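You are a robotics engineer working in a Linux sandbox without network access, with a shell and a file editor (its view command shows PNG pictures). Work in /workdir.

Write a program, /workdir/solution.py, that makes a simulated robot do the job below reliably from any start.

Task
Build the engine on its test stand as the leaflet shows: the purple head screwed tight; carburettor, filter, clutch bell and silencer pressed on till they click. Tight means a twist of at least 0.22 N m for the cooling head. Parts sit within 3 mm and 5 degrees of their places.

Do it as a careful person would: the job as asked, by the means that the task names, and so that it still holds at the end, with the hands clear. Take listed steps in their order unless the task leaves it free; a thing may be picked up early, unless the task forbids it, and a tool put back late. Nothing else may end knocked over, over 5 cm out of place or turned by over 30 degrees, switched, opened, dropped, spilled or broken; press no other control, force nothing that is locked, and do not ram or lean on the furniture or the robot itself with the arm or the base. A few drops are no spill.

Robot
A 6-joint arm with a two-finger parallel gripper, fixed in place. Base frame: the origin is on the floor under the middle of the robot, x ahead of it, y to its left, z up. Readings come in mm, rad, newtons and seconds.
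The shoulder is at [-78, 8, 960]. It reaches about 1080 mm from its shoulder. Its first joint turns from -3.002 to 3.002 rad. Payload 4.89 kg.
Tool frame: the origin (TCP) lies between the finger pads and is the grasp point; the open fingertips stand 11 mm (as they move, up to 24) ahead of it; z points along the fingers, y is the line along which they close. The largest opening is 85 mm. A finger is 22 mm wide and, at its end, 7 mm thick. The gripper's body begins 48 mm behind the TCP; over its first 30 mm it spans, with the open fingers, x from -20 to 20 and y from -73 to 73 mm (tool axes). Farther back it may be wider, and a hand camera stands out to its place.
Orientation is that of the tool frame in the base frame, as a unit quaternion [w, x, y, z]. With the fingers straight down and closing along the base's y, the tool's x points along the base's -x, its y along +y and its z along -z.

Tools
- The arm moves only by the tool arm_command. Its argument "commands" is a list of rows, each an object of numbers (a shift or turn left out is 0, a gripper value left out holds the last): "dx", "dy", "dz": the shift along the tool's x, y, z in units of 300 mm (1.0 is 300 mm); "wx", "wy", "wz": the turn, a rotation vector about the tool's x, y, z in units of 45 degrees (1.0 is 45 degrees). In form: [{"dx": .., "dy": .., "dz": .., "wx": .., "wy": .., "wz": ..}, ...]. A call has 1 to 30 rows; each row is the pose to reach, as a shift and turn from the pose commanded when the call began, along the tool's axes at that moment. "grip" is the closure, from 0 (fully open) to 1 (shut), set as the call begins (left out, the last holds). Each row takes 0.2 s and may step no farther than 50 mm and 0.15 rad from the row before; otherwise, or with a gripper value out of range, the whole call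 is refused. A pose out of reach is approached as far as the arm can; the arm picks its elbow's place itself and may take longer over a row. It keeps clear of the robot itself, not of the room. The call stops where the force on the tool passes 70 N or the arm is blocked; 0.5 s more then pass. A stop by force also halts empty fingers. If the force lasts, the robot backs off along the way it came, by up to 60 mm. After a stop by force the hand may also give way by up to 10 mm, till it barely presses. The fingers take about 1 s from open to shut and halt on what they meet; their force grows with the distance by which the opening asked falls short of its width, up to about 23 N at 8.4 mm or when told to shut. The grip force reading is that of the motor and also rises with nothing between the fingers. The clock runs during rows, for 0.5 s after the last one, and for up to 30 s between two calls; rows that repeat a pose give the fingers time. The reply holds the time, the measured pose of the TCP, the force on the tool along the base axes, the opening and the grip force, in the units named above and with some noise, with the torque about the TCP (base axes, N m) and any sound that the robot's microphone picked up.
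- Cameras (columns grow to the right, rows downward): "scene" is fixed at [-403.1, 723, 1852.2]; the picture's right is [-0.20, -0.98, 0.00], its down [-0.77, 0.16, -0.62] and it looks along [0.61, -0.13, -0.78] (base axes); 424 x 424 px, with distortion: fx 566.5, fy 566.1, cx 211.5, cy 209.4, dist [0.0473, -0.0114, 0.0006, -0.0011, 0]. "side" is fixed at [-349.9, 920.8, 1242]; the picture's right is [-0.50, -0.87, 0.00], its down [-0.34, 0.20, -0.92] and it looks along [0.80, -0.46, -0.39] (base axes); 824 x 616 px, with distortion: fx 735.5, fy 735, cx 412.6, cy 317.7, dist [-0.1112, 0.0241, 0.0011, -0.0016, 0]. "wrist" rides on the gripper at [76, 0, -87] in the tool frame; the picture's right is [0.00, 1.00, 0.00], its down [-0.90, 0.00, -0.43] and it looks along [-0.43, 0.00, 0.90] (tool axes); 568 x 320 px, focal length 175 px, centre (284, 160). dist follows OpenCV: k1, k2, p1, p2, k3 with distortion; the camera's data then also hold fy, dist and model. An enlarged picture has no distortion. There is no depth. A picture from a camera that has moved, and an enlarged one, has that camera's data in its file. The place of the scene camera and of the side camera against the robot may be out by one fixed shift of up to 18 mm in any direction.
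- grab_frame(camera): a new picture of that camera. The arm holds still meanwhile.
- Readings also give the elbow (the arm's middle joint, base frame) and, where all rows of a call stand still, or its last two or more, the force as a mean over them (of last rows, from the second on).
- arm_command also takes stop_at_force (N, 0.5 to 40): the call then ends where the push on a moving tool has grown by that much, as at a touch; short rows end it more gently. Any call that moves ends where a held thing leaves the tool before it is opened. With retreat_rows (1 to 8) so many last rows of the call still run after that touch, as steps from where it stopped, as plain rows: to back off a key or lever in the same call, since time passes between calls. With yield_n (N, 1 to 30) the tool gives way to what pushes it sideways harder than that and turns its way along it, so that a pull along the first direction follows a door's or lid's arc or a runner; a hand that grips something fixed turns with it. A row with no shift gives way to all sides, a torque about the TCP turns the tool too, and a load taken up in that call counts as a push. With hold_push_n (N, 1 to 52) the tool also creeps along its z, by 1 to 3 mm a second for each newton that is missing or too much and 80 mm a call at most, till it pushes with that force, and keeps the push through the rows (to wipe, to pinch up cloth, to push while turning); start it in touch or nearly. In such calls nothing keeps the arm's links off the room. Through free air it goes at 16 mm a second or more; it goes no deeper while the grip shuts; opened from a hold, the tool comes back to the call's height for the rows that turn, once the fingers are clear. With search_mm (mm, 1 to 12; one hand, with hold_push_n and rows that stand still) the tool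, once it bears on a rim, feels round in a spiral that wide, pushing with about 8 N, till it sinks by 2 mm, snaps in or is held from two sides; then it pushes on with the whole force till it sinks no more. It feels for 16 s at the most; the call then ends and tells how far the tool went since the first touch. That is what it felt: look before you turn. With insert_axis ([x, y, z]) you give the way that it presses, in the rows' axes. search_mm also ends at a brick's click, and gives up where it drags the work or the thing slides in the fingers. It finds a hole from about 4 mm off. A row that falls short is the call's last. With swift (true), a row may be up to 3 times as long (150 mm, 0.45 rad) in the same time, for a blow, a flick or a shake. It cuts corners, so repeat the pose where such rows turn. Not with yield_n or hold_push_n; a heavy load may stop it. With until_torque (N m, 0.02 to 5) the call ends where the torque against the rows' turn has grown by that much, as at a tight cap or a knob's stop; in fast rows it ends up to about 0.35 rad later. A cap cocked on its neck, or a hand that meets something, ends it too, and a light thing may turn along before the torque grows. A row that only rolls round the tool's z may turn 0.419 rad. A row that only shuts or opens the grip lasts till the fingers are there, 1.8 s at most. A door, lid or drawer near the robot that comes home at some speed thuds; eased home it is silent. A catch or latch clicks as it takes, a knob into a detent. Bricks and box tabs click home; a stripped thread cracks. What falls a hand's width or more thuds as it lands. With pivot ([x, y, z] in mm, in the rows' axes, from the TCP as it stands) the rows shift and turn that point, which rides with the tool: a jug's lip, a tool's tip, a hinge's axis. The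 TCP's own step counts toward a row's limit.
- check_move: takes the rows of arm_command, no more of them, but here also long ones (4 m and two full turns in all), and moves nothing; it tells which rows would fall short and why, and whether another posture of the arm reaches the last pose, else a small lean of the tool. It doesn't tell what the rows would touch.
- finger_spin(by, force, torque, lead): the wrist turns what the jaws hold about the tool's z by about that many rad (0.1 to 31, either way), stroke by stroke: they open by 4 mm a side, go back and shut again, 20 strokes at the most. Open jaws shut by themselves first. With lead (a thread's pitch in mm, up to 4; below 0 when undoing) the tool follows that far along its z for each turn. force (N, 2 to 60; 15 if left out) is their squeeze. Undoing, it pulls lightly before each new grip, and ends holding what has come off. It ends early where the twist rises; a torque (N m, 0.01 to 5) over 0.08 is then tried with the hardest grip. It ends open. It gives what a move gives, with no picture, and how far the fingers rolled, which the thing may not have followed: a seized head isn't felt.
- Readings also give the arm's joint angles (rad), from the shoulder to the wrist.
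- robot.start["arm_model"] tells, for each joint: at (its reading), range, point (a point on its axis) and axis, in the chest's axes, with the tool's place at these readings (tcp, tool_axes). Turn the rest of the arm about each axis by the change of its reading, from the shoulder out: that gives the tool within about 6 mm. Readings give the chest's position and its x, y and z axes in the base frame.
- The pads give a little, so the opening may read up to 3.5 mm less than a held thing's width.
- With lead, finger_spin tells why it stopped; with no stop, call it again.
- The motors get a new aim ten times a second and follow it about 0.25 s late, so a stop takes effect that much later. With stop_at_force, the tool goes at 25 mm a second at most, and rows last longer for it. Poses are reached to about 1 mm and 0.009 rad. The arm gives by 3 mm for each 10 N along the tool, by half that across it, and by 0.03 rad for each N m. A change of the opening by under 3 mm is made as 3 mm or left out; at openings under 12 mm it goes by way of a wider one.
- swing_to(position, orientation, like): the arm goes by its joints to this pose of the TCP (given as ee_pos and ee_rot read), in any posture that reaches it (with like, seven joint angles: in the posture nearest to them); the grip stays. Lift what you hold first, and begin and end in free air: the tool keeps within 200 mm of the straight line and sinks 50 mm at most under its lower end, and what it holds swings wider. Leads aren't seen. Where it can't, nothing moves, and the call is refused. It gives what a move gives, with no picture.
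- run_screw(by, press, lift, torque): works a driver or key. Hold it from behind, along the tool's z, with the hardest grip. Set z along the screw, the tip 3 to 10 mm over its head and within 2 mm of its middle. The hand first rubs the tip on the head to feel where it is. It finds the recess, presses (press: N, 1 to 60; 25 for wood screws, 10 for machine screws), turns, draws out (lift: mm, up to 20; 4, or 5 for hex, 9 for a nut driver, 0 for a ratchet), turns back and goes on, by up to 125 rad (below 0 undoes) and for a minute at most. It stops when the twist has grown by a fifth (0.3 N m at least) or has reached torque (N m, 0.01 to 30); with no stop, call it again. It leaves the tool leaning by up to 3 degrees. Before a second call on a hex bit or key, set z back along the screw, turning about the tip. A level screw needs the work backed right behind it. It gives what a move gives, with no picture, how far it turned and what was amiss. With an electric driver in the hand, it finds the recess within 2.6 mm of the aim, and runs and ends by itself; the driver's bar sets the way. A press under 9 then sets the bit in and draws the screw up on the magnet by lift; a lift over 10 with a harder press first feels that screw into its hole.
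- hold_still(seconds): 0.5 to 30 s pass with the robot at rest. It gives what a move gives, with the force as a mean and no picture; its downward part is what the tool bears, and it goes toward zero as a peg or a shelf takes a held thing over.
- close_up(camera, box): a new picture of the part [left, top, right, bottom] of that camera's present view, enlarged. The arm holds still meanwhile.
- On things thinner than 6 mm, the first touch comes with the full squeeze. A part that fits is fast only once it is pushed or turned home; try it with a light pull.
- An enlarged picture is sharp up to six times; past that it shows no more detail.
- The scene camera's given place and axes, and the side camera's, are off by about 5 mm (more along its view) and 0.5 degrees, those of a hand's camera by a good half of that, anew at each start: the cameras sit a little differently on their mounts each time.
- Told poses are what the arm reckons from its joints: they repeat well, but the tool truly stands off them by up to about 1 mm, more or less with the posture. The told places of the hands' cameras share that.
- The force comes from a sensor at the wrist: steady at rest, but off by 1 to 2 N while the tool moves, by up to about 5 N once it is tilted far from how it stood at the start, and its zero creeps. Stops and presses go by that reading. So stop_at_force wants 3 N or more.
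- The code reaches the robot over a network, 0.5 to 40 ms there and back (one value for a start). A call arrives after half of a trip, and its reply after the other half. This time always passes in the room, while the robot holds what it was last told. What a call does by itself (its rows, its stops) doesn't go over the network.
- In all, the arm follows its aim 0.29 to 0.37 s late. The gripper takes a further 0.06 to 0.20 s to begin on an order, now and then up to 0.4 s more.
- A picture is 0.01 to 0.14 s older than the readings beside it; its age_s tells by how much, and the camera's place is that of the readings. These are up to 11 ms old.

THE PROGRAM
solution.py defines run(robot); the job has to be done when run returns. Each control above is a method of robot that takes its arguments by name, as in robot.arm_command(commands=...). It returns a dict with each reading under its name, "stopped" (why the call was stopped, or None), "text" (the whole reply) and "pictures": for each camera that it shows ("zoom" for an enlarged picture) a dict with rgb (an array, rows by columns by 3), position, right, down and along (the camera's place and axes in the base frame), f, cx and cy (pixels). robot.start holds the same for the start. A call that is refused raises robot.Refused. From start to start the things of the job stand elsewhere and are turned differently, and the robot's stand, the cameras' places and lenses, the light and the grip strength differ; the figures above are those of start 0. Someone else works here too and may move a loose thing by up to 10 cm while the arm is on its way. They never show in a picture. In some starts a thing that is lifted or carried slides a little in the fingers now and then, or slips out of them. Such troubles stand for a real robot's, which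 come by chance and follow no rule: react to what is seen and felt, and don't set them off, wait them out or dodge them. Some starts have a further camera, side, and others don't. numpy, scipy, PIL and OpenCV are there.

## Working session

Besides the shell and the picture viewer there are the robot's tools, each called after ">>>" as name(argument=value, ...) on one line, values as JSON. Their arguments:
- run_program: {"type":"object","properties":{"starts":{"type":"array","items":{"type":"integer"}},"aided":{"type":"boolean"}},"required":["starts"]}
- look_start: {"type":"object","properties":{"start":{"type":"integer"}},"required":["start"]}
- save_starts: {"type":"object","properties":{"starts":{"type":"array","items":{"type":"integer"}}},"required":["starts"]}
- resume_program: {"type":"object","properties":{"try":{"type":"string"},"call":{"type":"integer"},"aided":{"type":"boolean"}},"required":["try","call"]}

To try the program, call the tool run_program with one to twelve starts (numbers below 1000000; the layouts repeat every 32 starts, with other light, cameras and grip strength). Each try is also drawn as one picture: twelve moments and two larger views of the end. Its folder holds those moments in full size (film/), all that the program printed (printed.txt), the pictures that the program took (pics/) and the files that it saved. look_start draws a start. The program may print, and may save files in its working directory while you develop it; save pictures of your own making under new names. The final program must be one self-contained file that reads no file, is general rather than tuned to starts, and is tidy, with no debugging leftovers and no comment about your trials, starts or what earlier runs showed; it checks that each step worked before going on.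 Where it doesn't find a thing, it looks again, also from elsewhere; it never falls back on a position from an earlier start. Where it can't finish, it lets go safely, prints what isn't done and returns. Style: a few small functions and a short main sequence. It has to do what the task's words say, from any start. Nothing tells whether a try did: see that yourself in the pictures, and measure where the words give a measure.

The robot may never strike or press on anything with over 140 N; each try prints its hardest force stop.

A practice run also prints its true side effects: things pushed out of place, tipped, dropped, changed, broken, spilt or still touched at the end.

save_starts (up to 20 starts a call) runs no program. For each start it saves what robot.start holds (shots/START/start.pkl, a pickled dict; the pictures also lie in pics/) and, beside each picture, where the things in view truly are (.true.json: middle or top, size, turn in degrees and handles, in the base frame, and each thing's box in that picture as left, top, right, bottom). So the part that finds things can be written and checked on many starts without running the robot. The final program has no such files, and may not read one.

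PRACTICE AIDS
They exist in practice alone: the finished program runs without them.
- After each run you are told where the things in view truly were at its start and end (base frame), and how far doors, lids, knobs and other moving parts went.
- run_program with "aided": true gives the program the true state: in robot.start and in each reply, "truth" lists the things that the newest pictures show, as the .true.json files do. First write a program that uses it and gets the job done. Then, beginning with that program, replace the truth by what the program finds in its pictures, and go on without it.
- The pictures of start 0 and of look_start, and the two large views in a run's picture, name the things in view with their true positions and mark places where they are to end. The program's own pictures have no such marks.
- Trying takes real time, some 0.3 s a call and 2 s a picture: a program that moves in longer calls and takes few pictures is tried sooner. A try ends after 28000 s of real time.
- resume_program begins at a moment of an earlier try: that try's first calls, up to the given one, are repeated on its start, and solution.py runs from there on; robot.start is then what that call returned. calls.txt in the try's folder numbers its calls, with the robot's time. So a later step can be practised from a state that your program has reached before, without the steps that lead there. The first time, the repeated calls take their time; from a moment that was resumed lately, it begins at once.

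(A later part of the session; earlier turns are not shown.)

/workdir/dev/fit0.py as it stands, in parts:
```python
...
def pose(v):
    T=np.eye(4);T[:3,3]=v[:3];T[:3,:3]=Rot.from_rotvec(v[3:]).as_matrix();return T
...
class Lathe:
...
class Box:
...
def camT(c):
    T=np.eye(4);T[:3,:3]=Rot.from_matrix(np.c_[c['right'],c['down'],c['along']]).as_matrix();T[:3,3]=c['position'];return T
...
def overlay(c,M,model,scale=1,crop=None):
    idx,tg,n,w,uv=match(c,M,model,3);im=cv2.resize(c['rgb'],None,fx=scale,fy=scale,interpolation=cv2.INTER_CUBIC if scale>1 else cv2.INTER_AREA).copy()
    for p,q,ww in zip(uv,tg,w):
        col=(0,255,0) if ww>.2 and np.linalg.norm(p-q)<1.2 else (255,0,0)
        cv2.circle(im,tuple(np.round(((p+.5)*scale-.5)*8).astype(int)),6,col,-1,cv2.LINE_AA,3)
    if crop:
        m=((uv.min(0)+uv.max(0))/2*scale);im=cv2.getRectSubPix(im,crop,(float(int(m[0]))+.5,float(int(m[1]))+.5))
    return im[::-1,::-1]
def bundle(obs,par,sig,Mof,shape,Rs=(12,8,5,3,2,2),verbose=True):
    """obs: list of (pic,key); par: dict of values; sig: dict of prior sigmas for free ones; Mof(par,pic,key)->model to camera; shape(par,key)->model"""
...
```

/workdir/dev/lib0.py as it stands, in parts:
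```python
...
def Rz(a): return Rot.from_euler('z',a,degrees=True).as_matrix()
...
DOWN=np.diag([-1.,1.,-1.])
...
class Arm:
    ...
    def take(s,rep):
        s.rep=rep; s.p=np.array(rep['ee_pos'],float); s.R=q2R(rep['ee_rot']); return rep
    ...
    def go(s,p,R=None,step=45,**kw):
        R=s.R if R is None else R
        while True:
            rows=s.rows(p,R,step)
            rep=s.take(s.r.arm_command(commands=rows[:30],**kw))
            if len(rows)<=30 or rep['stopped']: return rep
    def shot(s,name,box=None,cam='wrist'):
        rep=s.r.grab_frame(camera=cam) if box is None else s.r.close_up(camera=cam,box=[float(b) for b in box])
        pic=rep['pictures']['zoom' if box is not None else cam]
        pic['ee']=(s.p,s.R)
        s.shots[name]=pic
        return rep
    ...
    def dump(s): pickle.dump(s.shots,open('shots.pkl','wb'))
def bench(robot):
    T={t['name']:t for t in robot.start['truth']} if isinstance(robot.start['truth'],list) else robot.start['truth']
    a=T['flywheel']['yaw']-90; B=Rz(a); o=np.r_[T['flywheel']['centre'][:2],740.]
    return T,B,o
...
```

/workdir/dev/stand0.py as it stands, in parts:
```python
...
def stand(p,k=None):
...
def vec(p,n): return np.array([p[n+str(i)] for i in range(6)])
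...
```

View /workdir/v/m.png

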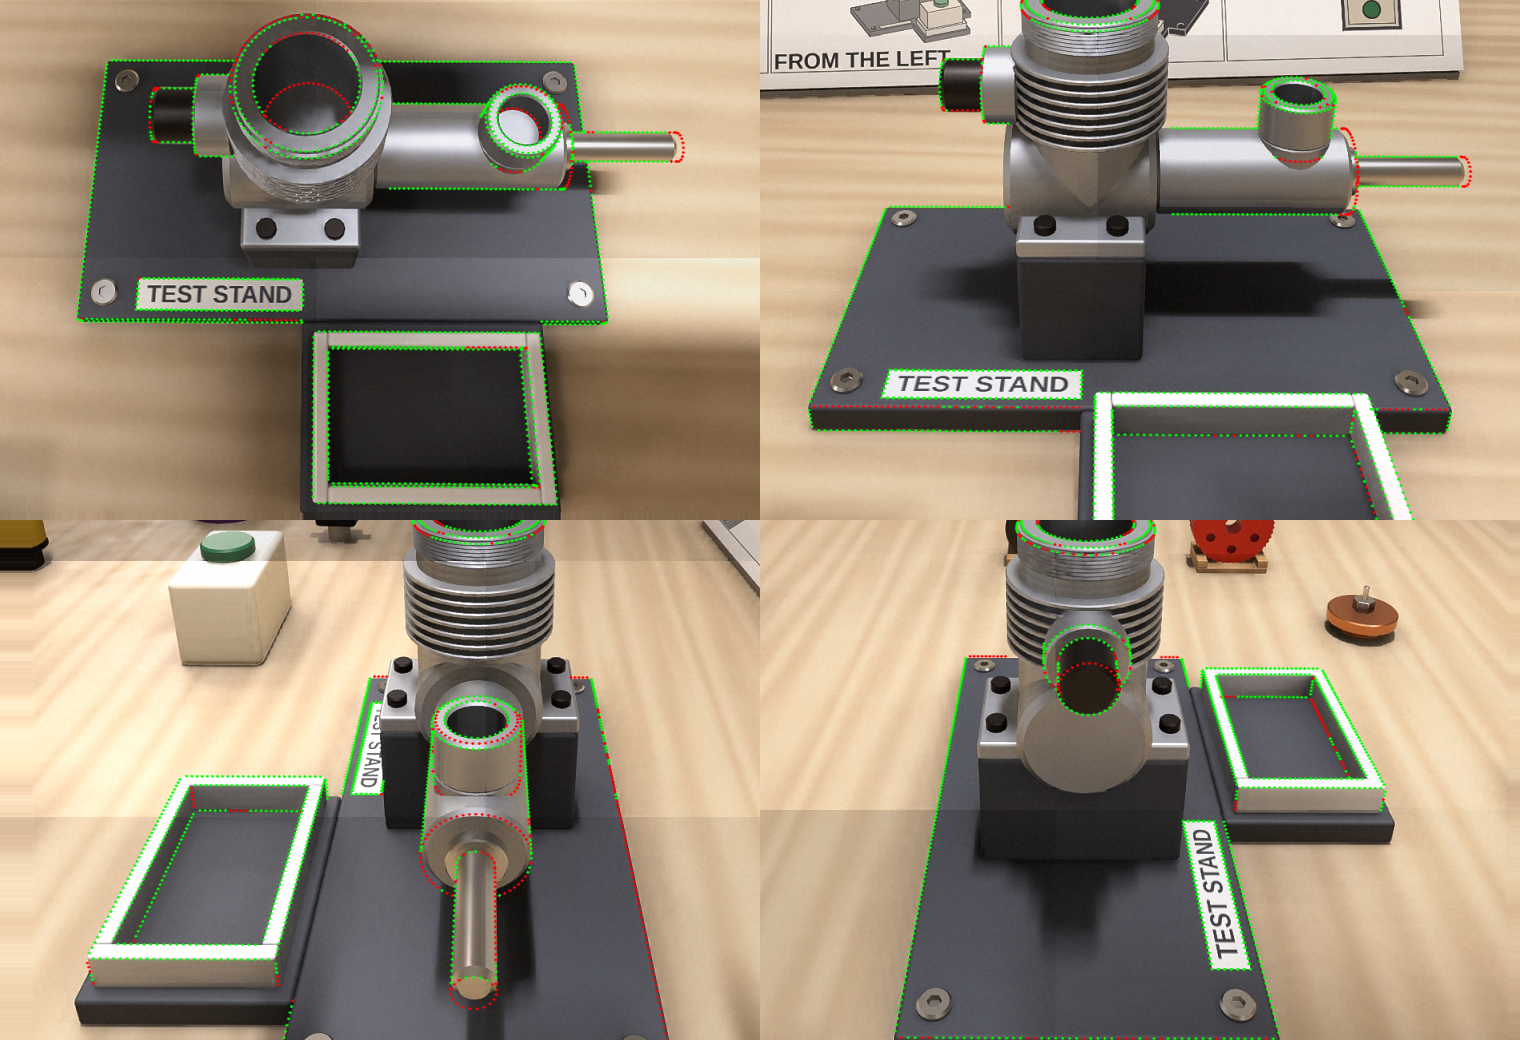

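```bash
cd /workdir && cat > dev/parts0.py <<'E'
import sys;sys.path.insert(0,'dev')
from fit0 import *
from stand0 import vec
import json
PP=dict(
 line=dict(r=11.2,h1=28,R=14,H=31,ri=9.3),
 inse=dict(r=9,h1=4,R=14.3,h2=9,rp=1.3,H=21),
 head=dict(r=21,h1=18,R=25,H=49,ri=6.5),
 carb=dict(r=6.3,h1=10,bx=9,by=11,h2=26,rn=7,H=36,kz=18,kr=3,ky=17),
 filt=dict(r=10.5,h1=10,R=15,h2=12,ry=14.3,h3=34,H=36),
 tank=dict(x=16.9,y=27.5,h=39,r=10.4,H=44),
 flyw=dict(R=19.5,H=12,ri=4.1),
 bell=dict(R=17,h=14,rg=9,H=22,ri=4.1),
 sile=dict(r=9.8,h1=15.6,h2=28.6,R=13.6,h3=78,h4=93.6,r4=6.5,rp=3.9,H=104))
def part(p,key):
    k=key[:4];g=lambda n:p[k+'_'+n]
    if k=='line': return [Lathe([(0,g('r')),(g('h1'),g('r')),(g('h1'),g('R')),(g('H'),g('R'))]),Lathe([(0,g('ri')),(g('H'),g('ri'))],hole=True)]
    if k=='inse': return [Lathe([(0,g('r')),(g('h1'),g('r')),(g('h1'),g('R')),(g('h2'),g('R'))]),Lathe([(9,4.3),(15,4.3)],edges=False),Lathe([(15,g('rp')),(g('H'),g('rp'))])]
    if k=='head': return [Lathe([(0,g('r')),(g('h1'),g('r')),(g('h1'),g('R')),(g('H'),g('R'))]),Lathe([(0,g('ri')),(g('H'),g('ri'))],hole=True)]
    if k=='carb': return [Lathe([(0,g('r')),(g('h1'),g('r'))]),Box((-g('by'),-g('bx'),g('h1')),(g('by'),g('bx'),g('h2'))),Lathe([(g('h2'),g('rn')),(g('H'),g('rn'))]),Lathe([(-g('ky'),g('kr')),(g('ky'),g('kr'))],'x',(0,0,g('kz')))]
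    if k=='filt': return [Lathe([(0,g('r')),(g('h1'),g('r')),(g('h1'),g('R')),(g('h2'),g('R')),(g('h2'),g('ry')),(g('h3'),g('ry')),(g('h3'),g('R')),(g('H'),g('R'))])]
    if k=='tank': return [Box((-g('x'),-g('y'),0),(g('x'),g('y'),g('h'))),Lathe([(g('h'),g('r')),(g('H'),g('r'))])]
    if k=='flyw': return [Lathe([(0,g('R')),(g('H'),g('R'))]),Lathe([(0,g('ri')),(g('H'),g('ri'))],hole=True)]
    if k=='bell': return [Lathe([(0,g('R')),(g('h'),g('R')),(g('h'),g('rg')),(g('H'),g('rg'))]),Lathe([(0,g('ri')),(g('H'),g('ri'))],hole=True)]
    if k=='sile': return [Lathe([(0,g('r')),(g('h1'),g('r')),(g('h2'),g('R')),(g('h3'),g('R')),(g('h4'),g('r4')),(g('h4'),g('rp')),(g('H'),g('rp'))])]
if __name__=='__main__':
    S=pickle.load(open('runs/004_start0/shots.pkl','rb'));cal=vec(pickle.load(open('dev/stand.pkl','rb')),'c')
    T={t['name'].split()[-1][:4]:t for t in json.load(open('shots/0/pics/000_side.true.json'))['things']}
    cols=[]
    for k in PP:
        par={k+'_'+n:v for n,v in PP[k].items()};sig={};shp=list(par)
        def add(n,v,s):
            for i in range(6):
                par[n+str(i)]=v[i]
                if s[i]: sig[n+str(i)]=s[i]
        t=T[k];L=np.eye(4)
        if t['tilt']: Bn=pose([*t['centre'],0,0,np.pi/4]);L=pose([0,0,0,np.pi/2*(-1 if k=='sile' else 1),0,0])@pose([0,0,-PP[k]['H']/2,0,0,0])
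        else: Bn=pose([*t['centre'][:2],740.4,0,0,np.radians(t['yaw']+90)])
        add('s',[0]*6,[2,2,1 if t['tilt'] else .2,0,0,.03 if k in 'tank carb flyw bell sile' else 0])
        obs=[(S[f'{k}{i}'],f'{k}{i}') for i in range(4)]
        for _,kk in obs: add(kk,[0]*6,[.2]*3+[.0003]*3)
        Mof=lambda p,c,k:np.linalg.inv(camT(c)@pose(cal+vec(p,k)))@Bn@pose(vec(p,'s'))@L
        par=bundle(obs,par,sig,Mof,part,(8,6,5),False)
        sig.update({k:1 for k in shp})
        par=bundle(obs,par,sig,Mof,part,(6,5,4,3,2,2))
        print(k,vec(par,'s').round(2),{n[5:]:round(float(par[n]),2) for n in shp})
        cols.append(np.vstack([overlay(c,Mof(par,c,kk),part(par,kk),.75 if k in 'head tank sile' else 1,(200 if k!='sile' else 380,230)) for c,kk in obs[1:3]]))
    a=np.hstack(cols[:5]);b=np.hstack(cols[5:]);b=np.pad(b,((0,0),(0,a.shape[1]-b.shape[1]),(0,0)))
    cv2.imwrite('v/m.png',np.vstack([a,b])[...,::-1])
E
time python3 dev/parts0.py
```

```text
n 866 inl 0.79 med 0.24
line [-0.45 -0.17 -0.59  0.    0.    0.  ] {'r': 11.23, 'h1': 28.49, 'R': 14.11, 'H': 30.73, 'ri': 9.28}
n 493 inl 0.85 med 0.13
inse [-0.06  0.88  0.13  0.    0.    0.  ] {'r': 9.0, 'h1': 4.55, 'R': 14.11, 'h2': 8.54, 'rp': 1.17, 'H': 21.7}
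n 1143 inl 0.72 med 0.36
head [-0.71 -0.93 -1.05  0.    0.    0.  ] {'r': 20.76, 'h1': 19.67, 'R': 24.97, 'H': 48.57, 'ri': 6.71}
n 728 inl 0.6 med 0.4
carb [-0.68 -0.08 -0.15  0.    0.   -0.  ] {'r': 6.28, 'h1': 11.06, 'bx': 8.63, 'by': 10.5, 'h2': 25.59, 'rn': 6.73, 'H': 35.17, 'kz': 17.53, 'kr': 3.36, 'ky': 16.6}
n 1002 inl 0.83 med 0.19
filt [ 0.62  0.32 -0.34  0.    0.    0.  ] {'r': 10.58, 'h1': 9.71, 'R': 14.6, 'h2': 12.63, 'ry': 14.03, 'h3': 33.2, 'H': 34.47}
n 1058 inl 0.55 med 0.37
tank [-0.26  0.13 -0.75  0.    0.   -0.01] {'x': 16.28, 'y': 26.93, 'h': 37.63, 'r': 10.57, 'H': 44.2}
n 575 inl 0.9 med 0.23
flyw [ 0.54 -1.24 -1.35  0.    0.    0.  ] {'R': 19.44, 'H': 11.7, 'ri': 4.02}
n 657 inl 0.64 med 0.23
bell [ 0.72 -0.66 -1.09  0.    0.    0.  ] {'R': 16.48, 'h': 13.61, 'rg': 8.84, 'H': 21.45, 'ri': 3.94}
n 1150 inl 0.46 med 0.23
sile [ 0.87 -0.51 -0.87  0.    0.   -0.  ] {'r': 9.78, 'h1': 15.32, 'h2': 27.05, 'R': 13.69, 'h3': 77.33, 'h4': 93.16, 'r4': 5.9, 'rp': 3.9, 'H': 103.33}
real	0m7.043s
user	0m9.575s
sys	0m0.275s
```

View /workdir/v/m.png

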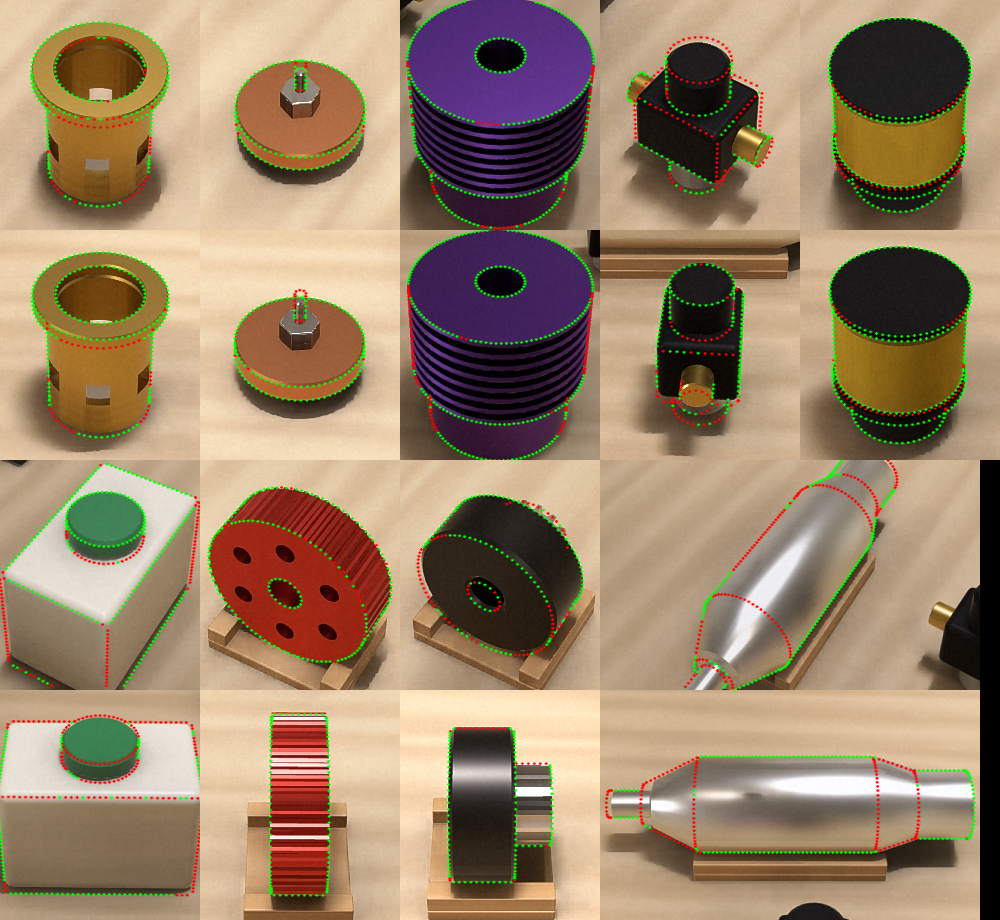

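```bash
cd /workdir && cat dev/lib0.py > solution.py; cat >> solution.py <<'E'
def run(robot):
    T,B,o=bench(robot); A=Arm(robot)
    W=lambda *p:o+B@np.array(p,float)
    def err(tag,p,R): print(tag,A.rep['t'],np.round(A.p-p,1),np.round(Rot.from_matrix(A.R@R.T).as_rotvec()*1000),A.rep['ft_force'],A.rep['finger_gap'],A.rep['grip_force'],A.rep['stopped'] or '')
    for p,R in [(W(60,190,200),B@DOWN),(W(0,0,150),B@Rz(90)@DOWN)]:
        A.go(p,R); err('go',p,R)
        A.take(robot.hold_still(seconds=1)); err('hold',p,R)
        A.take(robot.arm_command(commands=[{}])); err('null',p,R)
        for i in range(3): A.go(p,R); err('fix',p,R)
    for i in range(5):
        A.take(robot.arm_command(commands=[{'dx':.2/300}])); err('dx.2',p,R)
    for i in range(3):
        A.take(robot.arm_command(commands=[{'dx':-.2/300}])); err('dx-.2',p,R)
    R=B@DOWN
    A.go(W(-60,-60,100),R)
    for g in (0,.2,.4,.6,.8,1):
        p=W(-60,-60,30);A.go(p,R,grip=g);A.take(robot.hold_still(seconds=1)); err(f'g{g}',W(-60,-60,0),R)
        A.shot(f'f{g}',[190,150,378,256]);A.shots[f'f{g}']['gap']=A.rep['finger_gap']
        A.go(W(-60,-60,5),R,step=1,stop_at_force=4);err('touch',W(-60,-60,0),R)
        A.take(robot.hold_still(seconds=.5)); err('hold',W(-60,-60,0),R)
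        A.go(p,R)
    A.dump()
E
```

```text
(no output)
```

>>> run_program(starts=[0], aided=true)

```text
start 0: the program ran to its end; ended at 72 s after 57 calls; force stops 0; side effects: none; picture: runs/005_start0/film.png
truly, at the start (base frame, mm): cylinder liner middle [303.0, 527.0, 755.0], turned 163.0 degrees; glow plug insert middle [493.0, 441.0, 751.0], turned 141.0 degrees; flywheel middle [573.0, 424.0, 763.0], turned 135.0 degrees; fuel tank middle [334.0, 628.0, 762.0], turned -45.0 degrees; cooling head middle [191.0, 703.0, 764.0], turned 30.0 degrees; carburettor middle [275.0, 723.0, 758.0], turned 131.0 degrees; air filter middle [190.0, 585.0, 758.0], turned -27.0 degrees; silencer middle [313.0, 769.0, 757.0], turned -45.0 degrees; clutch bell middle [644.0, 487.0, 760.0], turned 135.0 degrees; rod eye middle [-28.0, 856.0, 765.0], turned -45.0 degrees; spring retainer middle [25.0, 894.0, 754.0], turned -45.0 degrees
truly, at the end (base frame, mm): cylinder liner middle [303.0, 527.0, 755.0], turned 163.0 degrees; glow plug insert middle [493.0, 441.0, 751.0], turned 141.0 degrees; flywheel middle [573.0, 424.0, 763.0], turned 135.0 degrees; fuel tank middle [334.0, 628.0, 762.0], turned -45.0 degrees; cooling head middle [191.0, 703.0, 764.0], turned 30.0 degrees; carburettor middle [275.0, 723.0, 758.0], turned 131.0 degrees; air filter middle [190.0, 585.0, 758.0], turned -27.0 degrees; silencer middle [313.0, 769.0, 757.0], turned -45.0 degrees; clutch bell middle [644.0, 487.0, 760.0], turned 135.0 degrees
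, 0.6, 0.3] 85.2 0.1 
dx.2 18.9 [ 1.1  0.2 -0.3] [ 7.  6. -5.] [-0.1, 0.2, 0.0] 85.2 0.1 
dx.2 19.7 [ 1.1  0.2 -0.3] [ 7.  6. -5.] [-0.2, 0.1, 0.2] 85.2 0.1 
dx-.2 20.6 [ 1.1  0.2 -0.3] [ 7.  6. -5.] [-0.6, 0.4, 0.1] 85.2 0.0 
dx-.2 21.4 [ 1.1  0.2 -0.3] [ 7.  6. -5.] [-0.6, 0.5, 0.1] 85.2 0.2 
dx-.2 22.2 [ 1.1  0.2 -0.3] [ 7.  6. -5.] [-0.3, 0.5, 0.0] 85.2 0.1 
g0 27.7 [ 0.  -0.  30.1] [-1.  2.  0.] [-0.5, 0.2, 0.5] 85.2 0.1 
touch 32.6 [ 0.5 -0.  10.9] [-2. -1.  0.] [-0.5, -0.3, 0.7] 85.2 0.1 stopped in row 22: the force on the tool changed by as much as was asked; the commanded pose now lies on the row's line, as far along as the tool got
hold 33.6 [ 0.5 -0.  10.9] [-2. -1.  0.] [-0.3, -0.7, 0.5] 85.2 0.1 
g0.2 37.3 [-0.2  1.1 30.3] [-2. -1.  0.] [-0.1, -0.5, 0.5] 68.4 0.0 
touch 41.1 [-0.1  0.4 16.8] [-2. -1.  0.] [-0.6, 0.1, 0.5] 68.4 0.0 stopped in row 16: the force on the tool changed by as much as was asked; the commanded pose now lies on the row's line, as far along as the tool got
hold 42.1 [-0.1  0.4 16.8] [-2. -1.  0.] [-0.8, -0.5, 0.2] 68.4 0.0 
g0.4 45.9 [ 0.4 -0.3 29.7] [ 5. -2.  0.] [-0.5, -0.2, -0.1] 51.2 0.0 
touch 49.0 [-0.6 -0.  21. ] [ 5. -2.  0.] [-1.2, -0.3, 1.2] 51.2 0.3 stopped in row 13: the force on the tool changed by as much as was asked; the commanded pose now lies on the row's line, as far along as the tool got
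hold 50.0 [-0.5 -0.  21. ] [ 5. -2.  0.] [-0.7, -0.2, 0.7] 51.2 0.0 
g0.6 53.8 [-0.2  1.  30.5] [-3.  1.  0.] [-0.6, -0.2, -0.7] 34.4 0.0 
touch 56.2 [-0.6  0.4 23.1] [-3.  1.  0.] [-0.8, -0.2, 0.4] 34.4 0.0 stopped in row 10: the force on the tool changed by as much as was asked; the commanded pose now lies on the row's line, as far along as the tool got
hold 57.2 [-0.5  0.4 23.1] [-3.  1.  0.] [-0.6, -0.2, 0.8] 34.4 0.1 
g0.8 61.0 [-0.4 -0.6 29.7] [ 5. -2.  0.] [-0.8, 0.0, -0.5] 17.2 0.0 
touch 63.4 [-0.5 -0.4 24.4] [ 5. -2.  0.] [-0.4, -0.3, 0.9] 17.2 0.1 stopped in row 9: the force on the tool changed by as much as was asked; the commanded pose now lies on the row's line, as far along as the tool got
hold 64.4 [-0.5 -0.5 24.5] [ 5. -2. -1.] [-0.1, -0.2, 0.6] 17.2 0.0 
g1 68.1 [-0.4 -0.4 29.9] [-3.  1.  0.] [-0.1, -0.5, 0.2] 0.0 16.8 
touch 70.3 [-0.3 -0.2 23.9] [-3.  1.  0.] [0.0, -0.3, 0.6] 0.0 16.9 stopped in row 8: the force on the tool changed by as much as was asked; the commanded pose now lies on the row's line, as far along as the tool got
hold 71.3 [-0.2 -0.3 23.9] [-3.  1.  0.] [-0.6, -0.2, 0.5] 0.0 16.5
```

```bash
cd /workdir && head -16 runs/005_start0/printed.txt
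```

```text
go 3.2 [ 0.8  0.  -0.6] [0. 4. 0.] [-0.3, -0.2, 0.3] 85.2 0.1 
hold 4.7 [ 0.3  0.1 -0.3] [1. 3. 0.] [-0.5, 0.1, 0.1] 85.2 0.1 
null 5.5 [ 0.3  0.2 -0.3] [1. 3. 0.] [-0.5, -0.3, 0.4] 85.2 0.1 
fix 6.3 [ 0.3  0.1 -0.3] [1. 3. 0.] [-0.4, -0.3, 0.3] 85.2 0.0 
fix 7.1 [-0.7  0.2 -0.4] [-1. -7.  0.] [-0.4, 0.0, -0.1] 85.2 0.0 
fix 7.9 [ 0.3 -1.  -0.2] [2. 1. 0.] [-0.1, -0.4, 0.5] 85.2 0.0 
go 10.9 [-0.5  0.5  1. ] [-1. -2. -3.] [-0.2, 0.4, 0.4] 85.2 0.1 
hold 12.4 [-0.9  0.8  0.8] [-3. -3. -5.] [-0.1, 0.4, 0.3] 85.2 0.1 
null 13.2 [-0.9  0.8  0.8] [-3. -3. -5.] [-0.2, 0.3, 0.5] 85.2 0.1 
fix 14.1 [-0.2 -0.3 -0.4] [0. 6. 4.] [0.6, 0.0, 0.0] 85.2 0.1 
fix 14.9 [-0.2 -0.4  0.9] [-3. -3.  4.] [-0.2, -0.4, -0.5] 85.2 0.0 
fix 15.7 [ 0.2  0.5 -0.5] [ 7.  6. -5.] [-0.3, -0.1, 0.3] 85.2 0.1 
dx.2 16.5 [ 0.2  0.4 -0.4] [ 7.  6. -5.] [0.1, -0.4, 0.2] 85.2 0.2 
dx.2 17.3 [ 1.1  0.2 -0.4] [ 7.  6. -5.] [-0.2, 0.3, 0.5] 85.2 0.1 
dx.2 18.1 [ 1.1  0.2 -0.3] [ 7.  6. -5.] [-0.2, 0.6, 0.3] 85.2 0.1 
dx.2 18.9 [ 1.1  0.2 -0.3] [ 7.  6. -5.] [-0.1, 0.2, 0.0] 85.2 0.1 
```

```bash
cd /workdir && cat > dev/lib1.py <<'E'
import numpy as np, pickle
from scipy.spatial.transform import Rotation as Rot
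def frame(p=(0,0,0),w=(0,0,0)):
    T=np.eye(4);T[:3,3]=p;T[:3,:3]=Rot.from_rotvec(w,degrees=True).as_matrix();return T
def sh(x=0,y=0,z=0): return frame((x,y,z))
def tn(x=0,y=0,z=0): return frame(w=(x,y,z))
def vec(T): return np.r_[T[:3,3],Rot.from_matrix(T[:3,:3]).as_rotvec(degrees=True)]
inv=np.linalg.inv
DOWN=tn(y=180)
def tip(g): return np.interp(g,[0,17,34,51,68,85],[24.2,24.3,23.2,21,16.8,11])
SKIP=('t:','ee_','ft_','wrist_t','finger_gap','grip_force','joint','elbow','chest')
class Arm:
    def __init__(s,robot):
        s.r=robot; s.take(robot.start); s.aim=s.T.copy(); s.shots={}
    def take(s,rep):
        s.rep=rep; q=rep['ee_rot']; s.T=frame(rep['ee_pos']); s.T[:3,:3]=Rot.from_quat([*q[1:],q[0]]).as_matrix(); return rep
    def sync(s):
        d=np.clip(s.aim[:3,3]-s.T[:3,3],-.55,.55); w=np.clip(vec(s.aim@inv(s.T))[3:],-.28,.28)
        s.aim=frame(w=w)@s.T; s.aim[:3,3]=s.T[:3,3]+d
    def go(s,T,step=45,rest=2,gap=None,sync=True,**kw):
        if gap is not None: kw['grip']=float(np.clip(1-gap/85,0,1))
        while True:
            v=vec(inv(s.aim)@T); n=max(1,int(np.ceil(max(np.linalg.norm(v[:3])/step,np.linalg.norm(v[3:])/8))))
            fr=[min(1,(i+1)/n) for i in range(n+rest)][:30]
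            rep=s.take(s.r.arm_command(commands=[dict(zip(['dx','dy','dz','wx','wy','wz'],map(float,v*f/([300]*3+[45]*3)))) for f in fr],**kw))
            s.aim=s.aim@frame(v[:3]*fr[-1],v[3:]*fr[-1])
            if fr[-1]==1 or rep['stopped']:
                if sync: s.sync()
                return rep
    def do(s,name,**kw):
        rep=s.take(getattr(s.r,name)(**kw)); return rep
    def zoom(s,name,P,half):
        C=s.T@frame((76,0,-87)); d=(inv(C)@np.r_[P,1])[:3]; z=d@[-.4307,0,.9025]; u=284+175*d[1]/z; v=160+175*(d@[-.9025,0,-.4307])/z; h=max(half*175/z,26.7)
        pic=s.r.close_up(camera='wrist',box=[float(x) for x in(max(0,u-h),max(0,v-h),min(568,u+h),min(320,v+h))])['pictures']['zoom']; pic['T']=s.T; pic['gap']=s.rep['finger_gap']; s.shots[name]=pic; return pic
    def say(s,tag,ref=None):
        r=s.rep; print(tag,r['t'],'' if ref is None else np.round(vec(ref(s.T)),1),'F',r['ft_force'],'M',r['wrist_torque'],'g',r['finger_gap'],r['grip_force'],'|'.join(l for l in r['text'].split('\n') if not l.startswith(SKIP)))
    def dump(s): pickle.dump(s.shots,open('shots.pkl','wb'))
np.set_printoptions(suppress=True,linewidth=200)
E
cat dev/lib1.py > solution.py; cat > dev/exp1.py <<'E'
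def run(robot):
    A=Arm(robot)
    try: main(A,robot)
    finally: A.dump()
S=frame((573,424,740),(0,0,45))@sh(80.7,195,.3)
def up(w,t): return sh(z=t+tip(w))@DOWN
def side(w,z,lean): return sh(z=z)@tn(x=-90)@tn(z=90)@tn(y=-lean)@sh(z=tip(w)-9)@DOWN
def loc(x,y,z,yaw): return frame((x,y,z),(0,0,yaw))
PL=dict(
 tank=(loc(334,628,740,45),34,tn(z=90)@up(34,22),sh(-65.4,-33.16,8.1),9),
 line=(loc(303,527,740,45),28,up(28,25.5),sh(z=98-28.3),28),
 inse=(loc(493,441,740,45),28,up(28,4.3),sh(z=100.4-4.5),4.5),
 head=(loc(191,703,740,45),50,up(50,27),sh(z=85),13),
 carb=(loc(275,723,740,41),13.5,tn(z=90)@up(13,26.5),sh(0,-52.7,72.75-11),11),
 filt=(loc(190,585,740,-45),29,tn(z=90)@up(29,15),sh(0,-52.7,72.75-11+25.6),9.6),
 flyw=(loc(573,424,762.3,45)@tn(x=90)@sh(z=-5.85),39,side(39,5.85,25),sh(0,-69.7,49.2)@tn(x=90),28),
 bell=(loc(644.3,487,759.6,45)@tn(x=90)@sh(z=-10.8),33,side(33,7,25),sh(0,-81.4,49.2)@tn(x=90),16),
 sile=(loc(313,769,756.6,225)@tn(x=90)@sh(z=-52),27,side(27,45,0),sh(0,26.3,74.75)@tn(z=180)@tn(x=90),10.5))
def high(T,z=940):
    T=T.copy();T[2,3]=z;return T
def main(A,robot,names=PL):
    for n in names:
        P,w,G,seat,depth=PL[n]; seat=S@seat
        A.go(high(A.aim)); A.go(high(P@G),gap=w+24); A.go(sh(z=50)@P@G); A.zoom(n+'_pre',(P@sh(z=15))[:3,3],35)
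        A.go(P@G,step=10,stop_at_force=8); A.go(P@G); A.do('arm_command',commands=[{}]*3,grip=1); A.say(n+' shut',lambda T:inv(P)@T@inv(G))
        G=inv(P)@A.T
        A.zoom(n+'_shut',(P@sh(z=15))[:3,3],35)
        A.go(high(A.aim)); pre=seat@sh(z=depth+12)@G; A.go(high(pre)); A.zoom(n+'_hi',(A.T@inv(G)@sh(z=15))[:3,3],35)['P']=A.T@inv(G)
        A.go(pre); A.go(pre); ref=lambda T:inv(seat)@T@inv(G)
        A.zoom(n+'_hand',(A.T@inv(G)@sh(z=15))[:3,3],35)['P']=A.T@inv(G); A.zoom(n+'_stand',(S@sh(-10,-10,30))[:3,3],80)
        A.say(' pre',ref)
        A.go(seat@sh(z=-3)@G,step=2,stop_at_force=5); A.say(' touch',ref)
        if n in('carb','filt','bell','sile') or ref(A.T)[2,3]>4:
            ax=[float(x) for x in -(inv(G))[:3,2]]
            A.do('arm_command',commands=[{}]*10,hold_push_n=28 if n in('carb','filt','bell','sile') else 8,search_mm=3,insert_axis=ax); A.say(' push',ref); A.sync()
        if n=='head':
            A.do('finger_spin',by=25,force=30,torque=.35,lead=1.5); A.say(' spin',ref); A.sync()
        A.do('arm_command',commands=[{}]*3,grip=1-(w+14)/85); A.sync(); A.say(' open',ref)
        A.go(A.aim@sh(z=-50)); A.zoom(n+'_done',(seat@sh(z=15))[:3,3],35)
E
cat dev/exp1.py >> solution.py
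```

```text
(no output)
```

>>> run_program(starts=[0], aided=true)

```text
start 0: the program ran to its end; ended at 386 s after 182 calls; force stops 0; side effects: none; picture: runs/006_start0/film.png
truly, at the start (base frame, mm): cylinder liner middle [303.0, 527.0, 755.0], turned 163.0 degrees; glow plug insert middle [493.0, 441.0, 751.0], turned 141.0 degrees; flywheel middle [573.0, 424.0, 763.0], turned 135.0 degrees; fuel tank middle [334.0, 628.0, 762.0], turned -45.0 degrees; cooling head middle [191.0, 703.0, 764.0], turned 30.0 degrees; carburettor middle [275.0, 723.0, 758.0], turned 131.0 degrees; air filter middle [190.0, 585.0, 758.0], turned -27.0 degrees; silencer middle [313.0, 769.0, 757.0], turned -45.0 degrees; clutch bell middle [644.0, 487.0, 760.0], turned 135.0 degrees; rod eye middle [-28.0, 856.0, 765.0], turned -45.0 degrees; spring retainer middle [25.0, 894.0, 754.0], turned -45.0 degrees
truly, at the end (base frame, mm): cylinder liner middle [491.0, 618.0, 827.0], turned 166.0 degrees; glow plug insert middle [491.0, 618.0, 848.0], turned 141.0 degrees; flywheel middle [546.0, 564.0, 790.0], turned 45.0 degrees; fuel tank middle [466.0, 549.0, 775.0], turned -45.0 degrees; cooling head middle [491.0, 619.0, 858.0], turned 61.0 degrees; carburettor middle [275.0, 723.0, 758.0], turned 131.0 degrees; air filter middle [526.0, 584.0, 832.0], turned 62.0 degrees; silencer middle [313.0, 769.0, 757.0], turned -45.0 degrees; clutch bell middle [563.0, 548.0, 790.0], turned -135.0 degrees; engine leaflet middle [623.0, 818.0, 873.0], turned -41.0 degrees
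truly, parts that move: top desk cabinet drawer slides from 0 (shut) to 315 (open) mm: 0 at the start, 0 to 0 on the way, 0 at the end
sked; the commanded pose now lies on the row's line, as far along as the tool got
 push 322.5 [-0.8 -0.5  0.7 -0.4  0.   4.4] F [-0.5, -1.9, 0.5] M [0.06, -0.02, -0.02] g 39.2 22.7 mean force: [2.06, -5.43, -0.78]|the tool went since the first touch: [-0.7, -0.6, -0.1]|stopped in row 10: it sank and bears again, or is held from two sides; the commanded pose is now the measured one
 open 324.1 [-0.9 -1.4  0.9 -0.4  0.   4.4] F [-0.6, -0.9, 0.6] M [0.12, -0.11, -0.05] g 53.6 0.1 mean force: [-0.59, -0.76, 0.27]
bell shut 336.5 [ 0.5  0.5 -0.  -0.2  0.3  0.3] F [-2.1, -1.7, 0.8] M [0.1, -0.15, -0.08] g 33.6 22.7 mean force: [-1.85, -1.4, 0.7]
 pre 342.7 [ 0.6  0.3 28.2 -0.  -0.2  0.2] F [-0.4, -0.2, 0.0] M [0.03, -0.08, -0.03] g 33.6 22.9 mean force: [-0.62, -0.53, 0.17]
 touch 344.9 [ 0.4 -0.3 18.7 -0.  -0.2  0.2] F [0.3, -1.0, 0.2] M [0.08, -0.06, -0.05] g 33.6 22.5 stopped in row 8: the force on the tool changed by as much as was asked; the commanded pose now lies on the row's line, as far along as the tool got
 push 349.0 [-0.8 -0.1  8.3 -2.2 -0.2  0.2] F [1.2, -3.1, -1.0] M [0.14, -0.05, -0.04] g 33.6 23.0 mean force: [5.14, -7.44, 0.23]|the tool went since the first touch: [-8.6, 6.7, 0.5]|stopped in row 10: it sank and bears again, or is held from two sides; the commanded pose is now the measured one
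 open 350.6 [-0.9  0.   7.4 -2.2 -0.3  0.2] F [0.1, -0.2, 0.2] M [0.05, 0.0, -0.01] g 46.8 0.0 mean force: [0.2, -1.26, 0.15]
sile shut 360.9 [  35.7  173.8 -125.7    0.1  -95.3   17.8] F [-1.0, 0.2, -0.2] M [0.01, -0.13, -0.02] g 0.0 18.7 mean force: [-1.04, 0.12, -0.09]
 pre 364.6 [  7.6 -43.  106.    1.4  -2.6   0.3] F [-1.0, 0.3, 0.2] M [0.0, -0.13, -0.01] g 0.0 18.1 out of reach, approached as far as the arm can: row 1 (row 1: joint 6 at its end (1 is at the shoulder); short by 25.0 mm and 0.017 rad)
 touch 369.4 [  1.4 -32.8  78.2   2.   -4.    0.3] F [-0.9, 0.2, 0.3] M [0.02, -0.12, -0.03] g 0.0 18.8 out of reach, approached as far as the arm can: row 9 (row 9: joint 6 at its end (1 is at the shoulder); short by 4.0 mm and 0.017 rad)
 push 382.0 [ -0.1 -34.   66.1   2.6  -5.    0.3] F [-1.1, 0.4, -0.4] M [-0.03, -0.13, 0.0] g 0.0 18.5 mean force: [-1.13, 0.38, -0.15]|out of reach, approached as far as the arm can: row 5, 6, 7, 8, 9, 10 (row 5: joint 6 at its end (1 is at the shoulder); short by 0.0 mm and 0.0 rad)
 open 384.0 [ -0.1 -34.1  66.1   2.6  -5.    0.3] F [-1.1, 0.2, 0.1] M [-0.01, -0.14, -0.02] g 40.8 0.1 mean force: [-1.12, 0.45, -0.22]
```

```bash
cd /workdir && cat > dev/pr.sh <<'E'
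sed -e 's/the force on the tool changed by as much as was asked/FORCE/; s/; the commanded pose[^|]*//; s/stopped in row/@/; s/out of reach, approached as far as the arm can/OOR/; s/  */ /g; s/the tool went since the first touch/went/; s/mean force/mF/' "$@"
E
chmod +x dev/pr.sh; dev/pr.sh runs/006_start0/printed.txt | grep -v -e '^ open' -e '^ pre' | head -24 | sed 's/M \[[^]]*\]//' | cut -c1-420
```

```text
tank shut 13.8 [-0.3 0.3 -0.3 0.1 0.1 0.1] F [0.0, 0.2, 0.5]  g 34.0 22.3 mF: [-0.13, 0.03, 0.43]
 touch 22.5 [ 0.4 0.7 9.8 0. -0. 0. ] F [0.1, -0.1, 0.5]  g 34.0 23.5 @ 9: FORCE
 push 39.7 [-1.7 4.1 7.6 2.8 0.9 -0.5] F [-4.8, 0.8, 8.7]  g 34.0 23.3 mF: [0.17, -0.11, 7.02]|went: [-1.8, 0.1, -2.2]
line shut 55.8 [-0.4 -0.4 -0.5 -0.3 0.2 -0.1] F [-1.1, -0.4, 1.0]  g 28.8 22.6 mF: [-0.99, -0.34, 0.62]
 touch 64.3 [-0.1 -0.1 29.1 -0.1 0. 0. ] F [-0.3, -0.9, 0.0]  g 28.8 22.8 @ 8: FORCE
 push 83.3 [-0.8 0.2 5. -0.7 -0.2 0.3] F [7.5, -5.6, 7.1]  g 28.4 23.1 mF: [-0.61, -0.44, 6.2]|went: [-1.3, 0.3, 0.1]
inse shut 97.8 [ 0.1 0.4 -0.1 0. 0.1 0. ] F [-0.4, 0.3, 0.0]  g 28.8 22.7 mF: [-0.6, -0.06, 0.16]
 touch 106.3 [ 0.3 -0.3 5.7 0. 0. 0. ] F [-0.6, -0.5, 0.1]  g 28.8 22.3 @ 8: FORCE
 push 111.6 [-1.3 -1.2 1.8 -0.1 -0.6 0.5] F [0.6, 1.1, 0.8]  g 28.8 22.7 mF: [-1.18, -1.43, 7.1]|went: [-0.9, -1.9, 0.1]|@ 10: it sank and bears again, or is held from two sides
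head shut 125.9 [-0.3 0.3 -0. 0.1 0.1 0. ] F [-0.4, 0.1, 0.6]  g 52.0 22.9 mF: [-0.02, 0.01, 0.46]
 touch 134.8 [-1. -0.8 11.8 -0.1 0. 0. ] F [-0.1, -0.3, 0.9]  g 52.0 22.9 @ 9: FORCE
 push 139.8 [-0.4 -0.7 11.7 0.1 -1. -0. ] F [-0.3, 0.1, 0.5]  g 52.0 22.2 mF: [-0.95, -1.23, 7.16]|went: [-0.2, -0.3, -0.1]|@ 10: it sank and bears again, or is held from two sides
 spin 206.0 [ -0.2 -0.1 9.2 1.3 -0.1 -150.2] F [-0.4, 0.7, -0.1]  g 65.6 0.1 mF: [-0.25, 0.7, 0.18]|fingers rolled: 18.326|strokes: 7
carb shut 215.5 [ 77.7 -181.9 147.1 -0.2 -1.4 101.6] F [-0.1, -0.4, 0.6]  g 0.0 18.3 mF: [-0.42, -0.23, 0.86]
 touch 225.6 [ 0.3 -0.6 -2.8 -0.1 0. -0. ] F [-0.5, -0.1, 0.9]  g 0.0 18.1 mF: [-0.17, 0.1, 0.89]
 push 238.2 [ -0.2 -1.1 -83.1 -0.1 0. -0. ] F [-0.1, 0.1, 0.7]  g 0.0 18.4 mF: [-0.24, 0.12, 0.68]
filt shut 255.6 [ 0.4 0.2 -0.2 0.2 -0.1 0. ] F [-0.8, 0.1, 1.0]  g 29.2 22.8 mF: [-0.75, 0.04, 0.85]
 touch 267.1 [ 0.8 -0.1 -2.7 -0.2 -0. -0.1] F [-1.0, 0.2, 0.5]  g 29.2 23.0 mF: [-0.61, 0.26, 0.5]
 push 284.9 [ -0.3 3. -13.7 -0.5 -0. -0.2] F [-1.1, -2.8, 8.3]  g 29.2 22.8 mF: [-0.6, -0.22, 8.18]|went: [-3.1, 1.8, 0.0]
flyw shut 299.0 [ 0.6 -0.8 -0.8 0.1 0.3 0.3] F [-0.7, -0.4, 0.6]  g 39.2 23.0 mF: [-0.74, -0.16, 0.43]
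 touch 307.7 [-0.7 -0.3 28.4 -0. 0. -0.1] F [-3.4, -1.9, 0.2]  g 39.2 23.3 @ 8: FORCE
 push 322.5 [-0.8 -0.5 0.7 -0.4 0. 4.4] F [-0.5, -1.9, 0.5]  g 39.2 22.7 mF: [2.06, -5.43, -0.78]|went: [-0.7, -0.6, -0.1]|@ 10: it sank and bears again, or is held from two sides
bell shut 336.5 [ 0.5 0.5 -0. -0.2 0.3 0.3] F [-2.1, -1.7, 0.8]  g 33.6 22.7 mF: [-1.85, -1.4, 0.7]
 touch 344.9 [ 0.4 -0.3 18.7 -0. -0.2 0.2] F [0.3, -1.0, 0.2]  g 33.6 22.5 @ 8: FORCE
```

View /workdir/runs/006_start0/film.png

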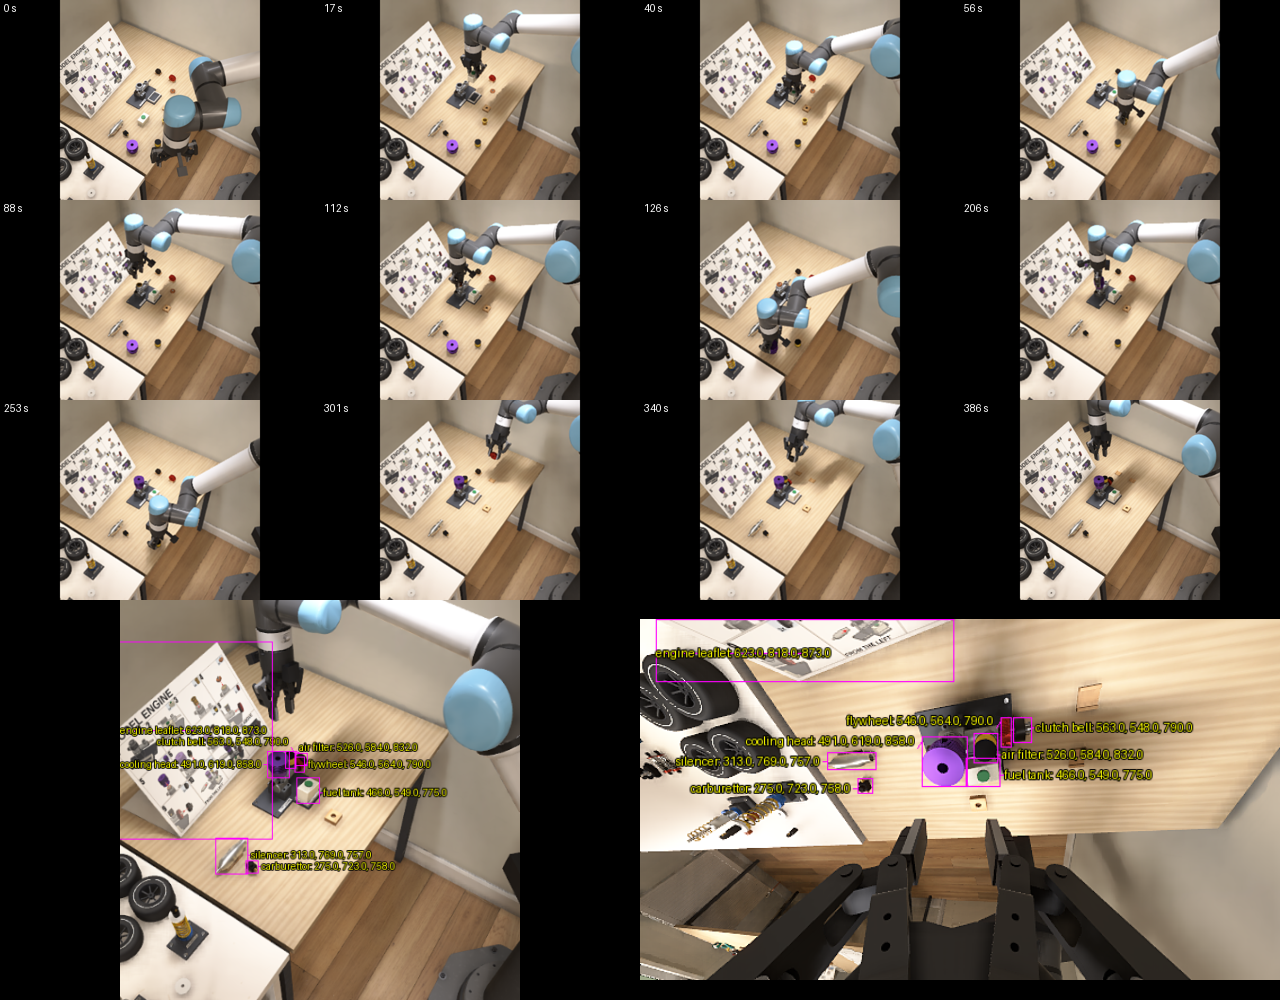

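```bash
cd /workdir && python3 -c "
import pickle
from PIL import Image
S=pickle.load(open('runs/006_start0/shots.pkl','rb'))
ks=['tank_hand','tank_stand','tank_done','line_hand','line_stand','line_done','inse_hand','inse_done','head_hand','head_done','filt_hand','flyw_shut','flyw_hand','flyw_stand','bell_hand','bell_done']
W=Image.new('RGB',(400*4,225*4))
for k,n in enumerate(ks):
    W.paste(Image.fromarray(S[n]['rgb'][::-1,::-1]).resize((400,225),Image.LANCZOS),(400*(k%4),225*(k//4)))
W.save('v/m.png')
"
cat dev/lib1.py > solution.py; cat >> solution.py <<'E'
def run(robot):
    A=Arm(robot)
    T=frame((480,560,950),(0,0,135))@DOWN
    A.go(T,rest=4)
    def show(tag): 
        c=robot.close_up(camera='wrist',box=[0,0,50,50])['pictures']['zoom'] if 0 else None
        print(tag,*A.rep['ee_pos'],np.round(vec(A.T@inv(T))[3:],2),end=' ; ')
    for i in range(12):
        A.go(sh(i*.2,i*.13,-i*.17)@T,sync=False); show(i)
    print()
    for i in range(12,-1,-2):
        A.go(sh(i*.2,i*.13,-i*.17)@T,sync=False); show(i)
    print()
    for i in range(12):
        A.go(T@tn(x=i*.12),sync=False); show(i)
    print()
    for i in range(8):
        A.go(T@tn(z=i*.15),sync=False); show(i)
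    print()
    for i in range(6):
        A.go(sh(i*20.2,i*10.13,i*5.3)@T,sync=False); show(i)
    print()
    for i in range(6):
        A.go(sh(i*.2,i*.13,-i*.17)@T,sync=False,yield_n=10); show(i)
E
```

```text
(no output)
```

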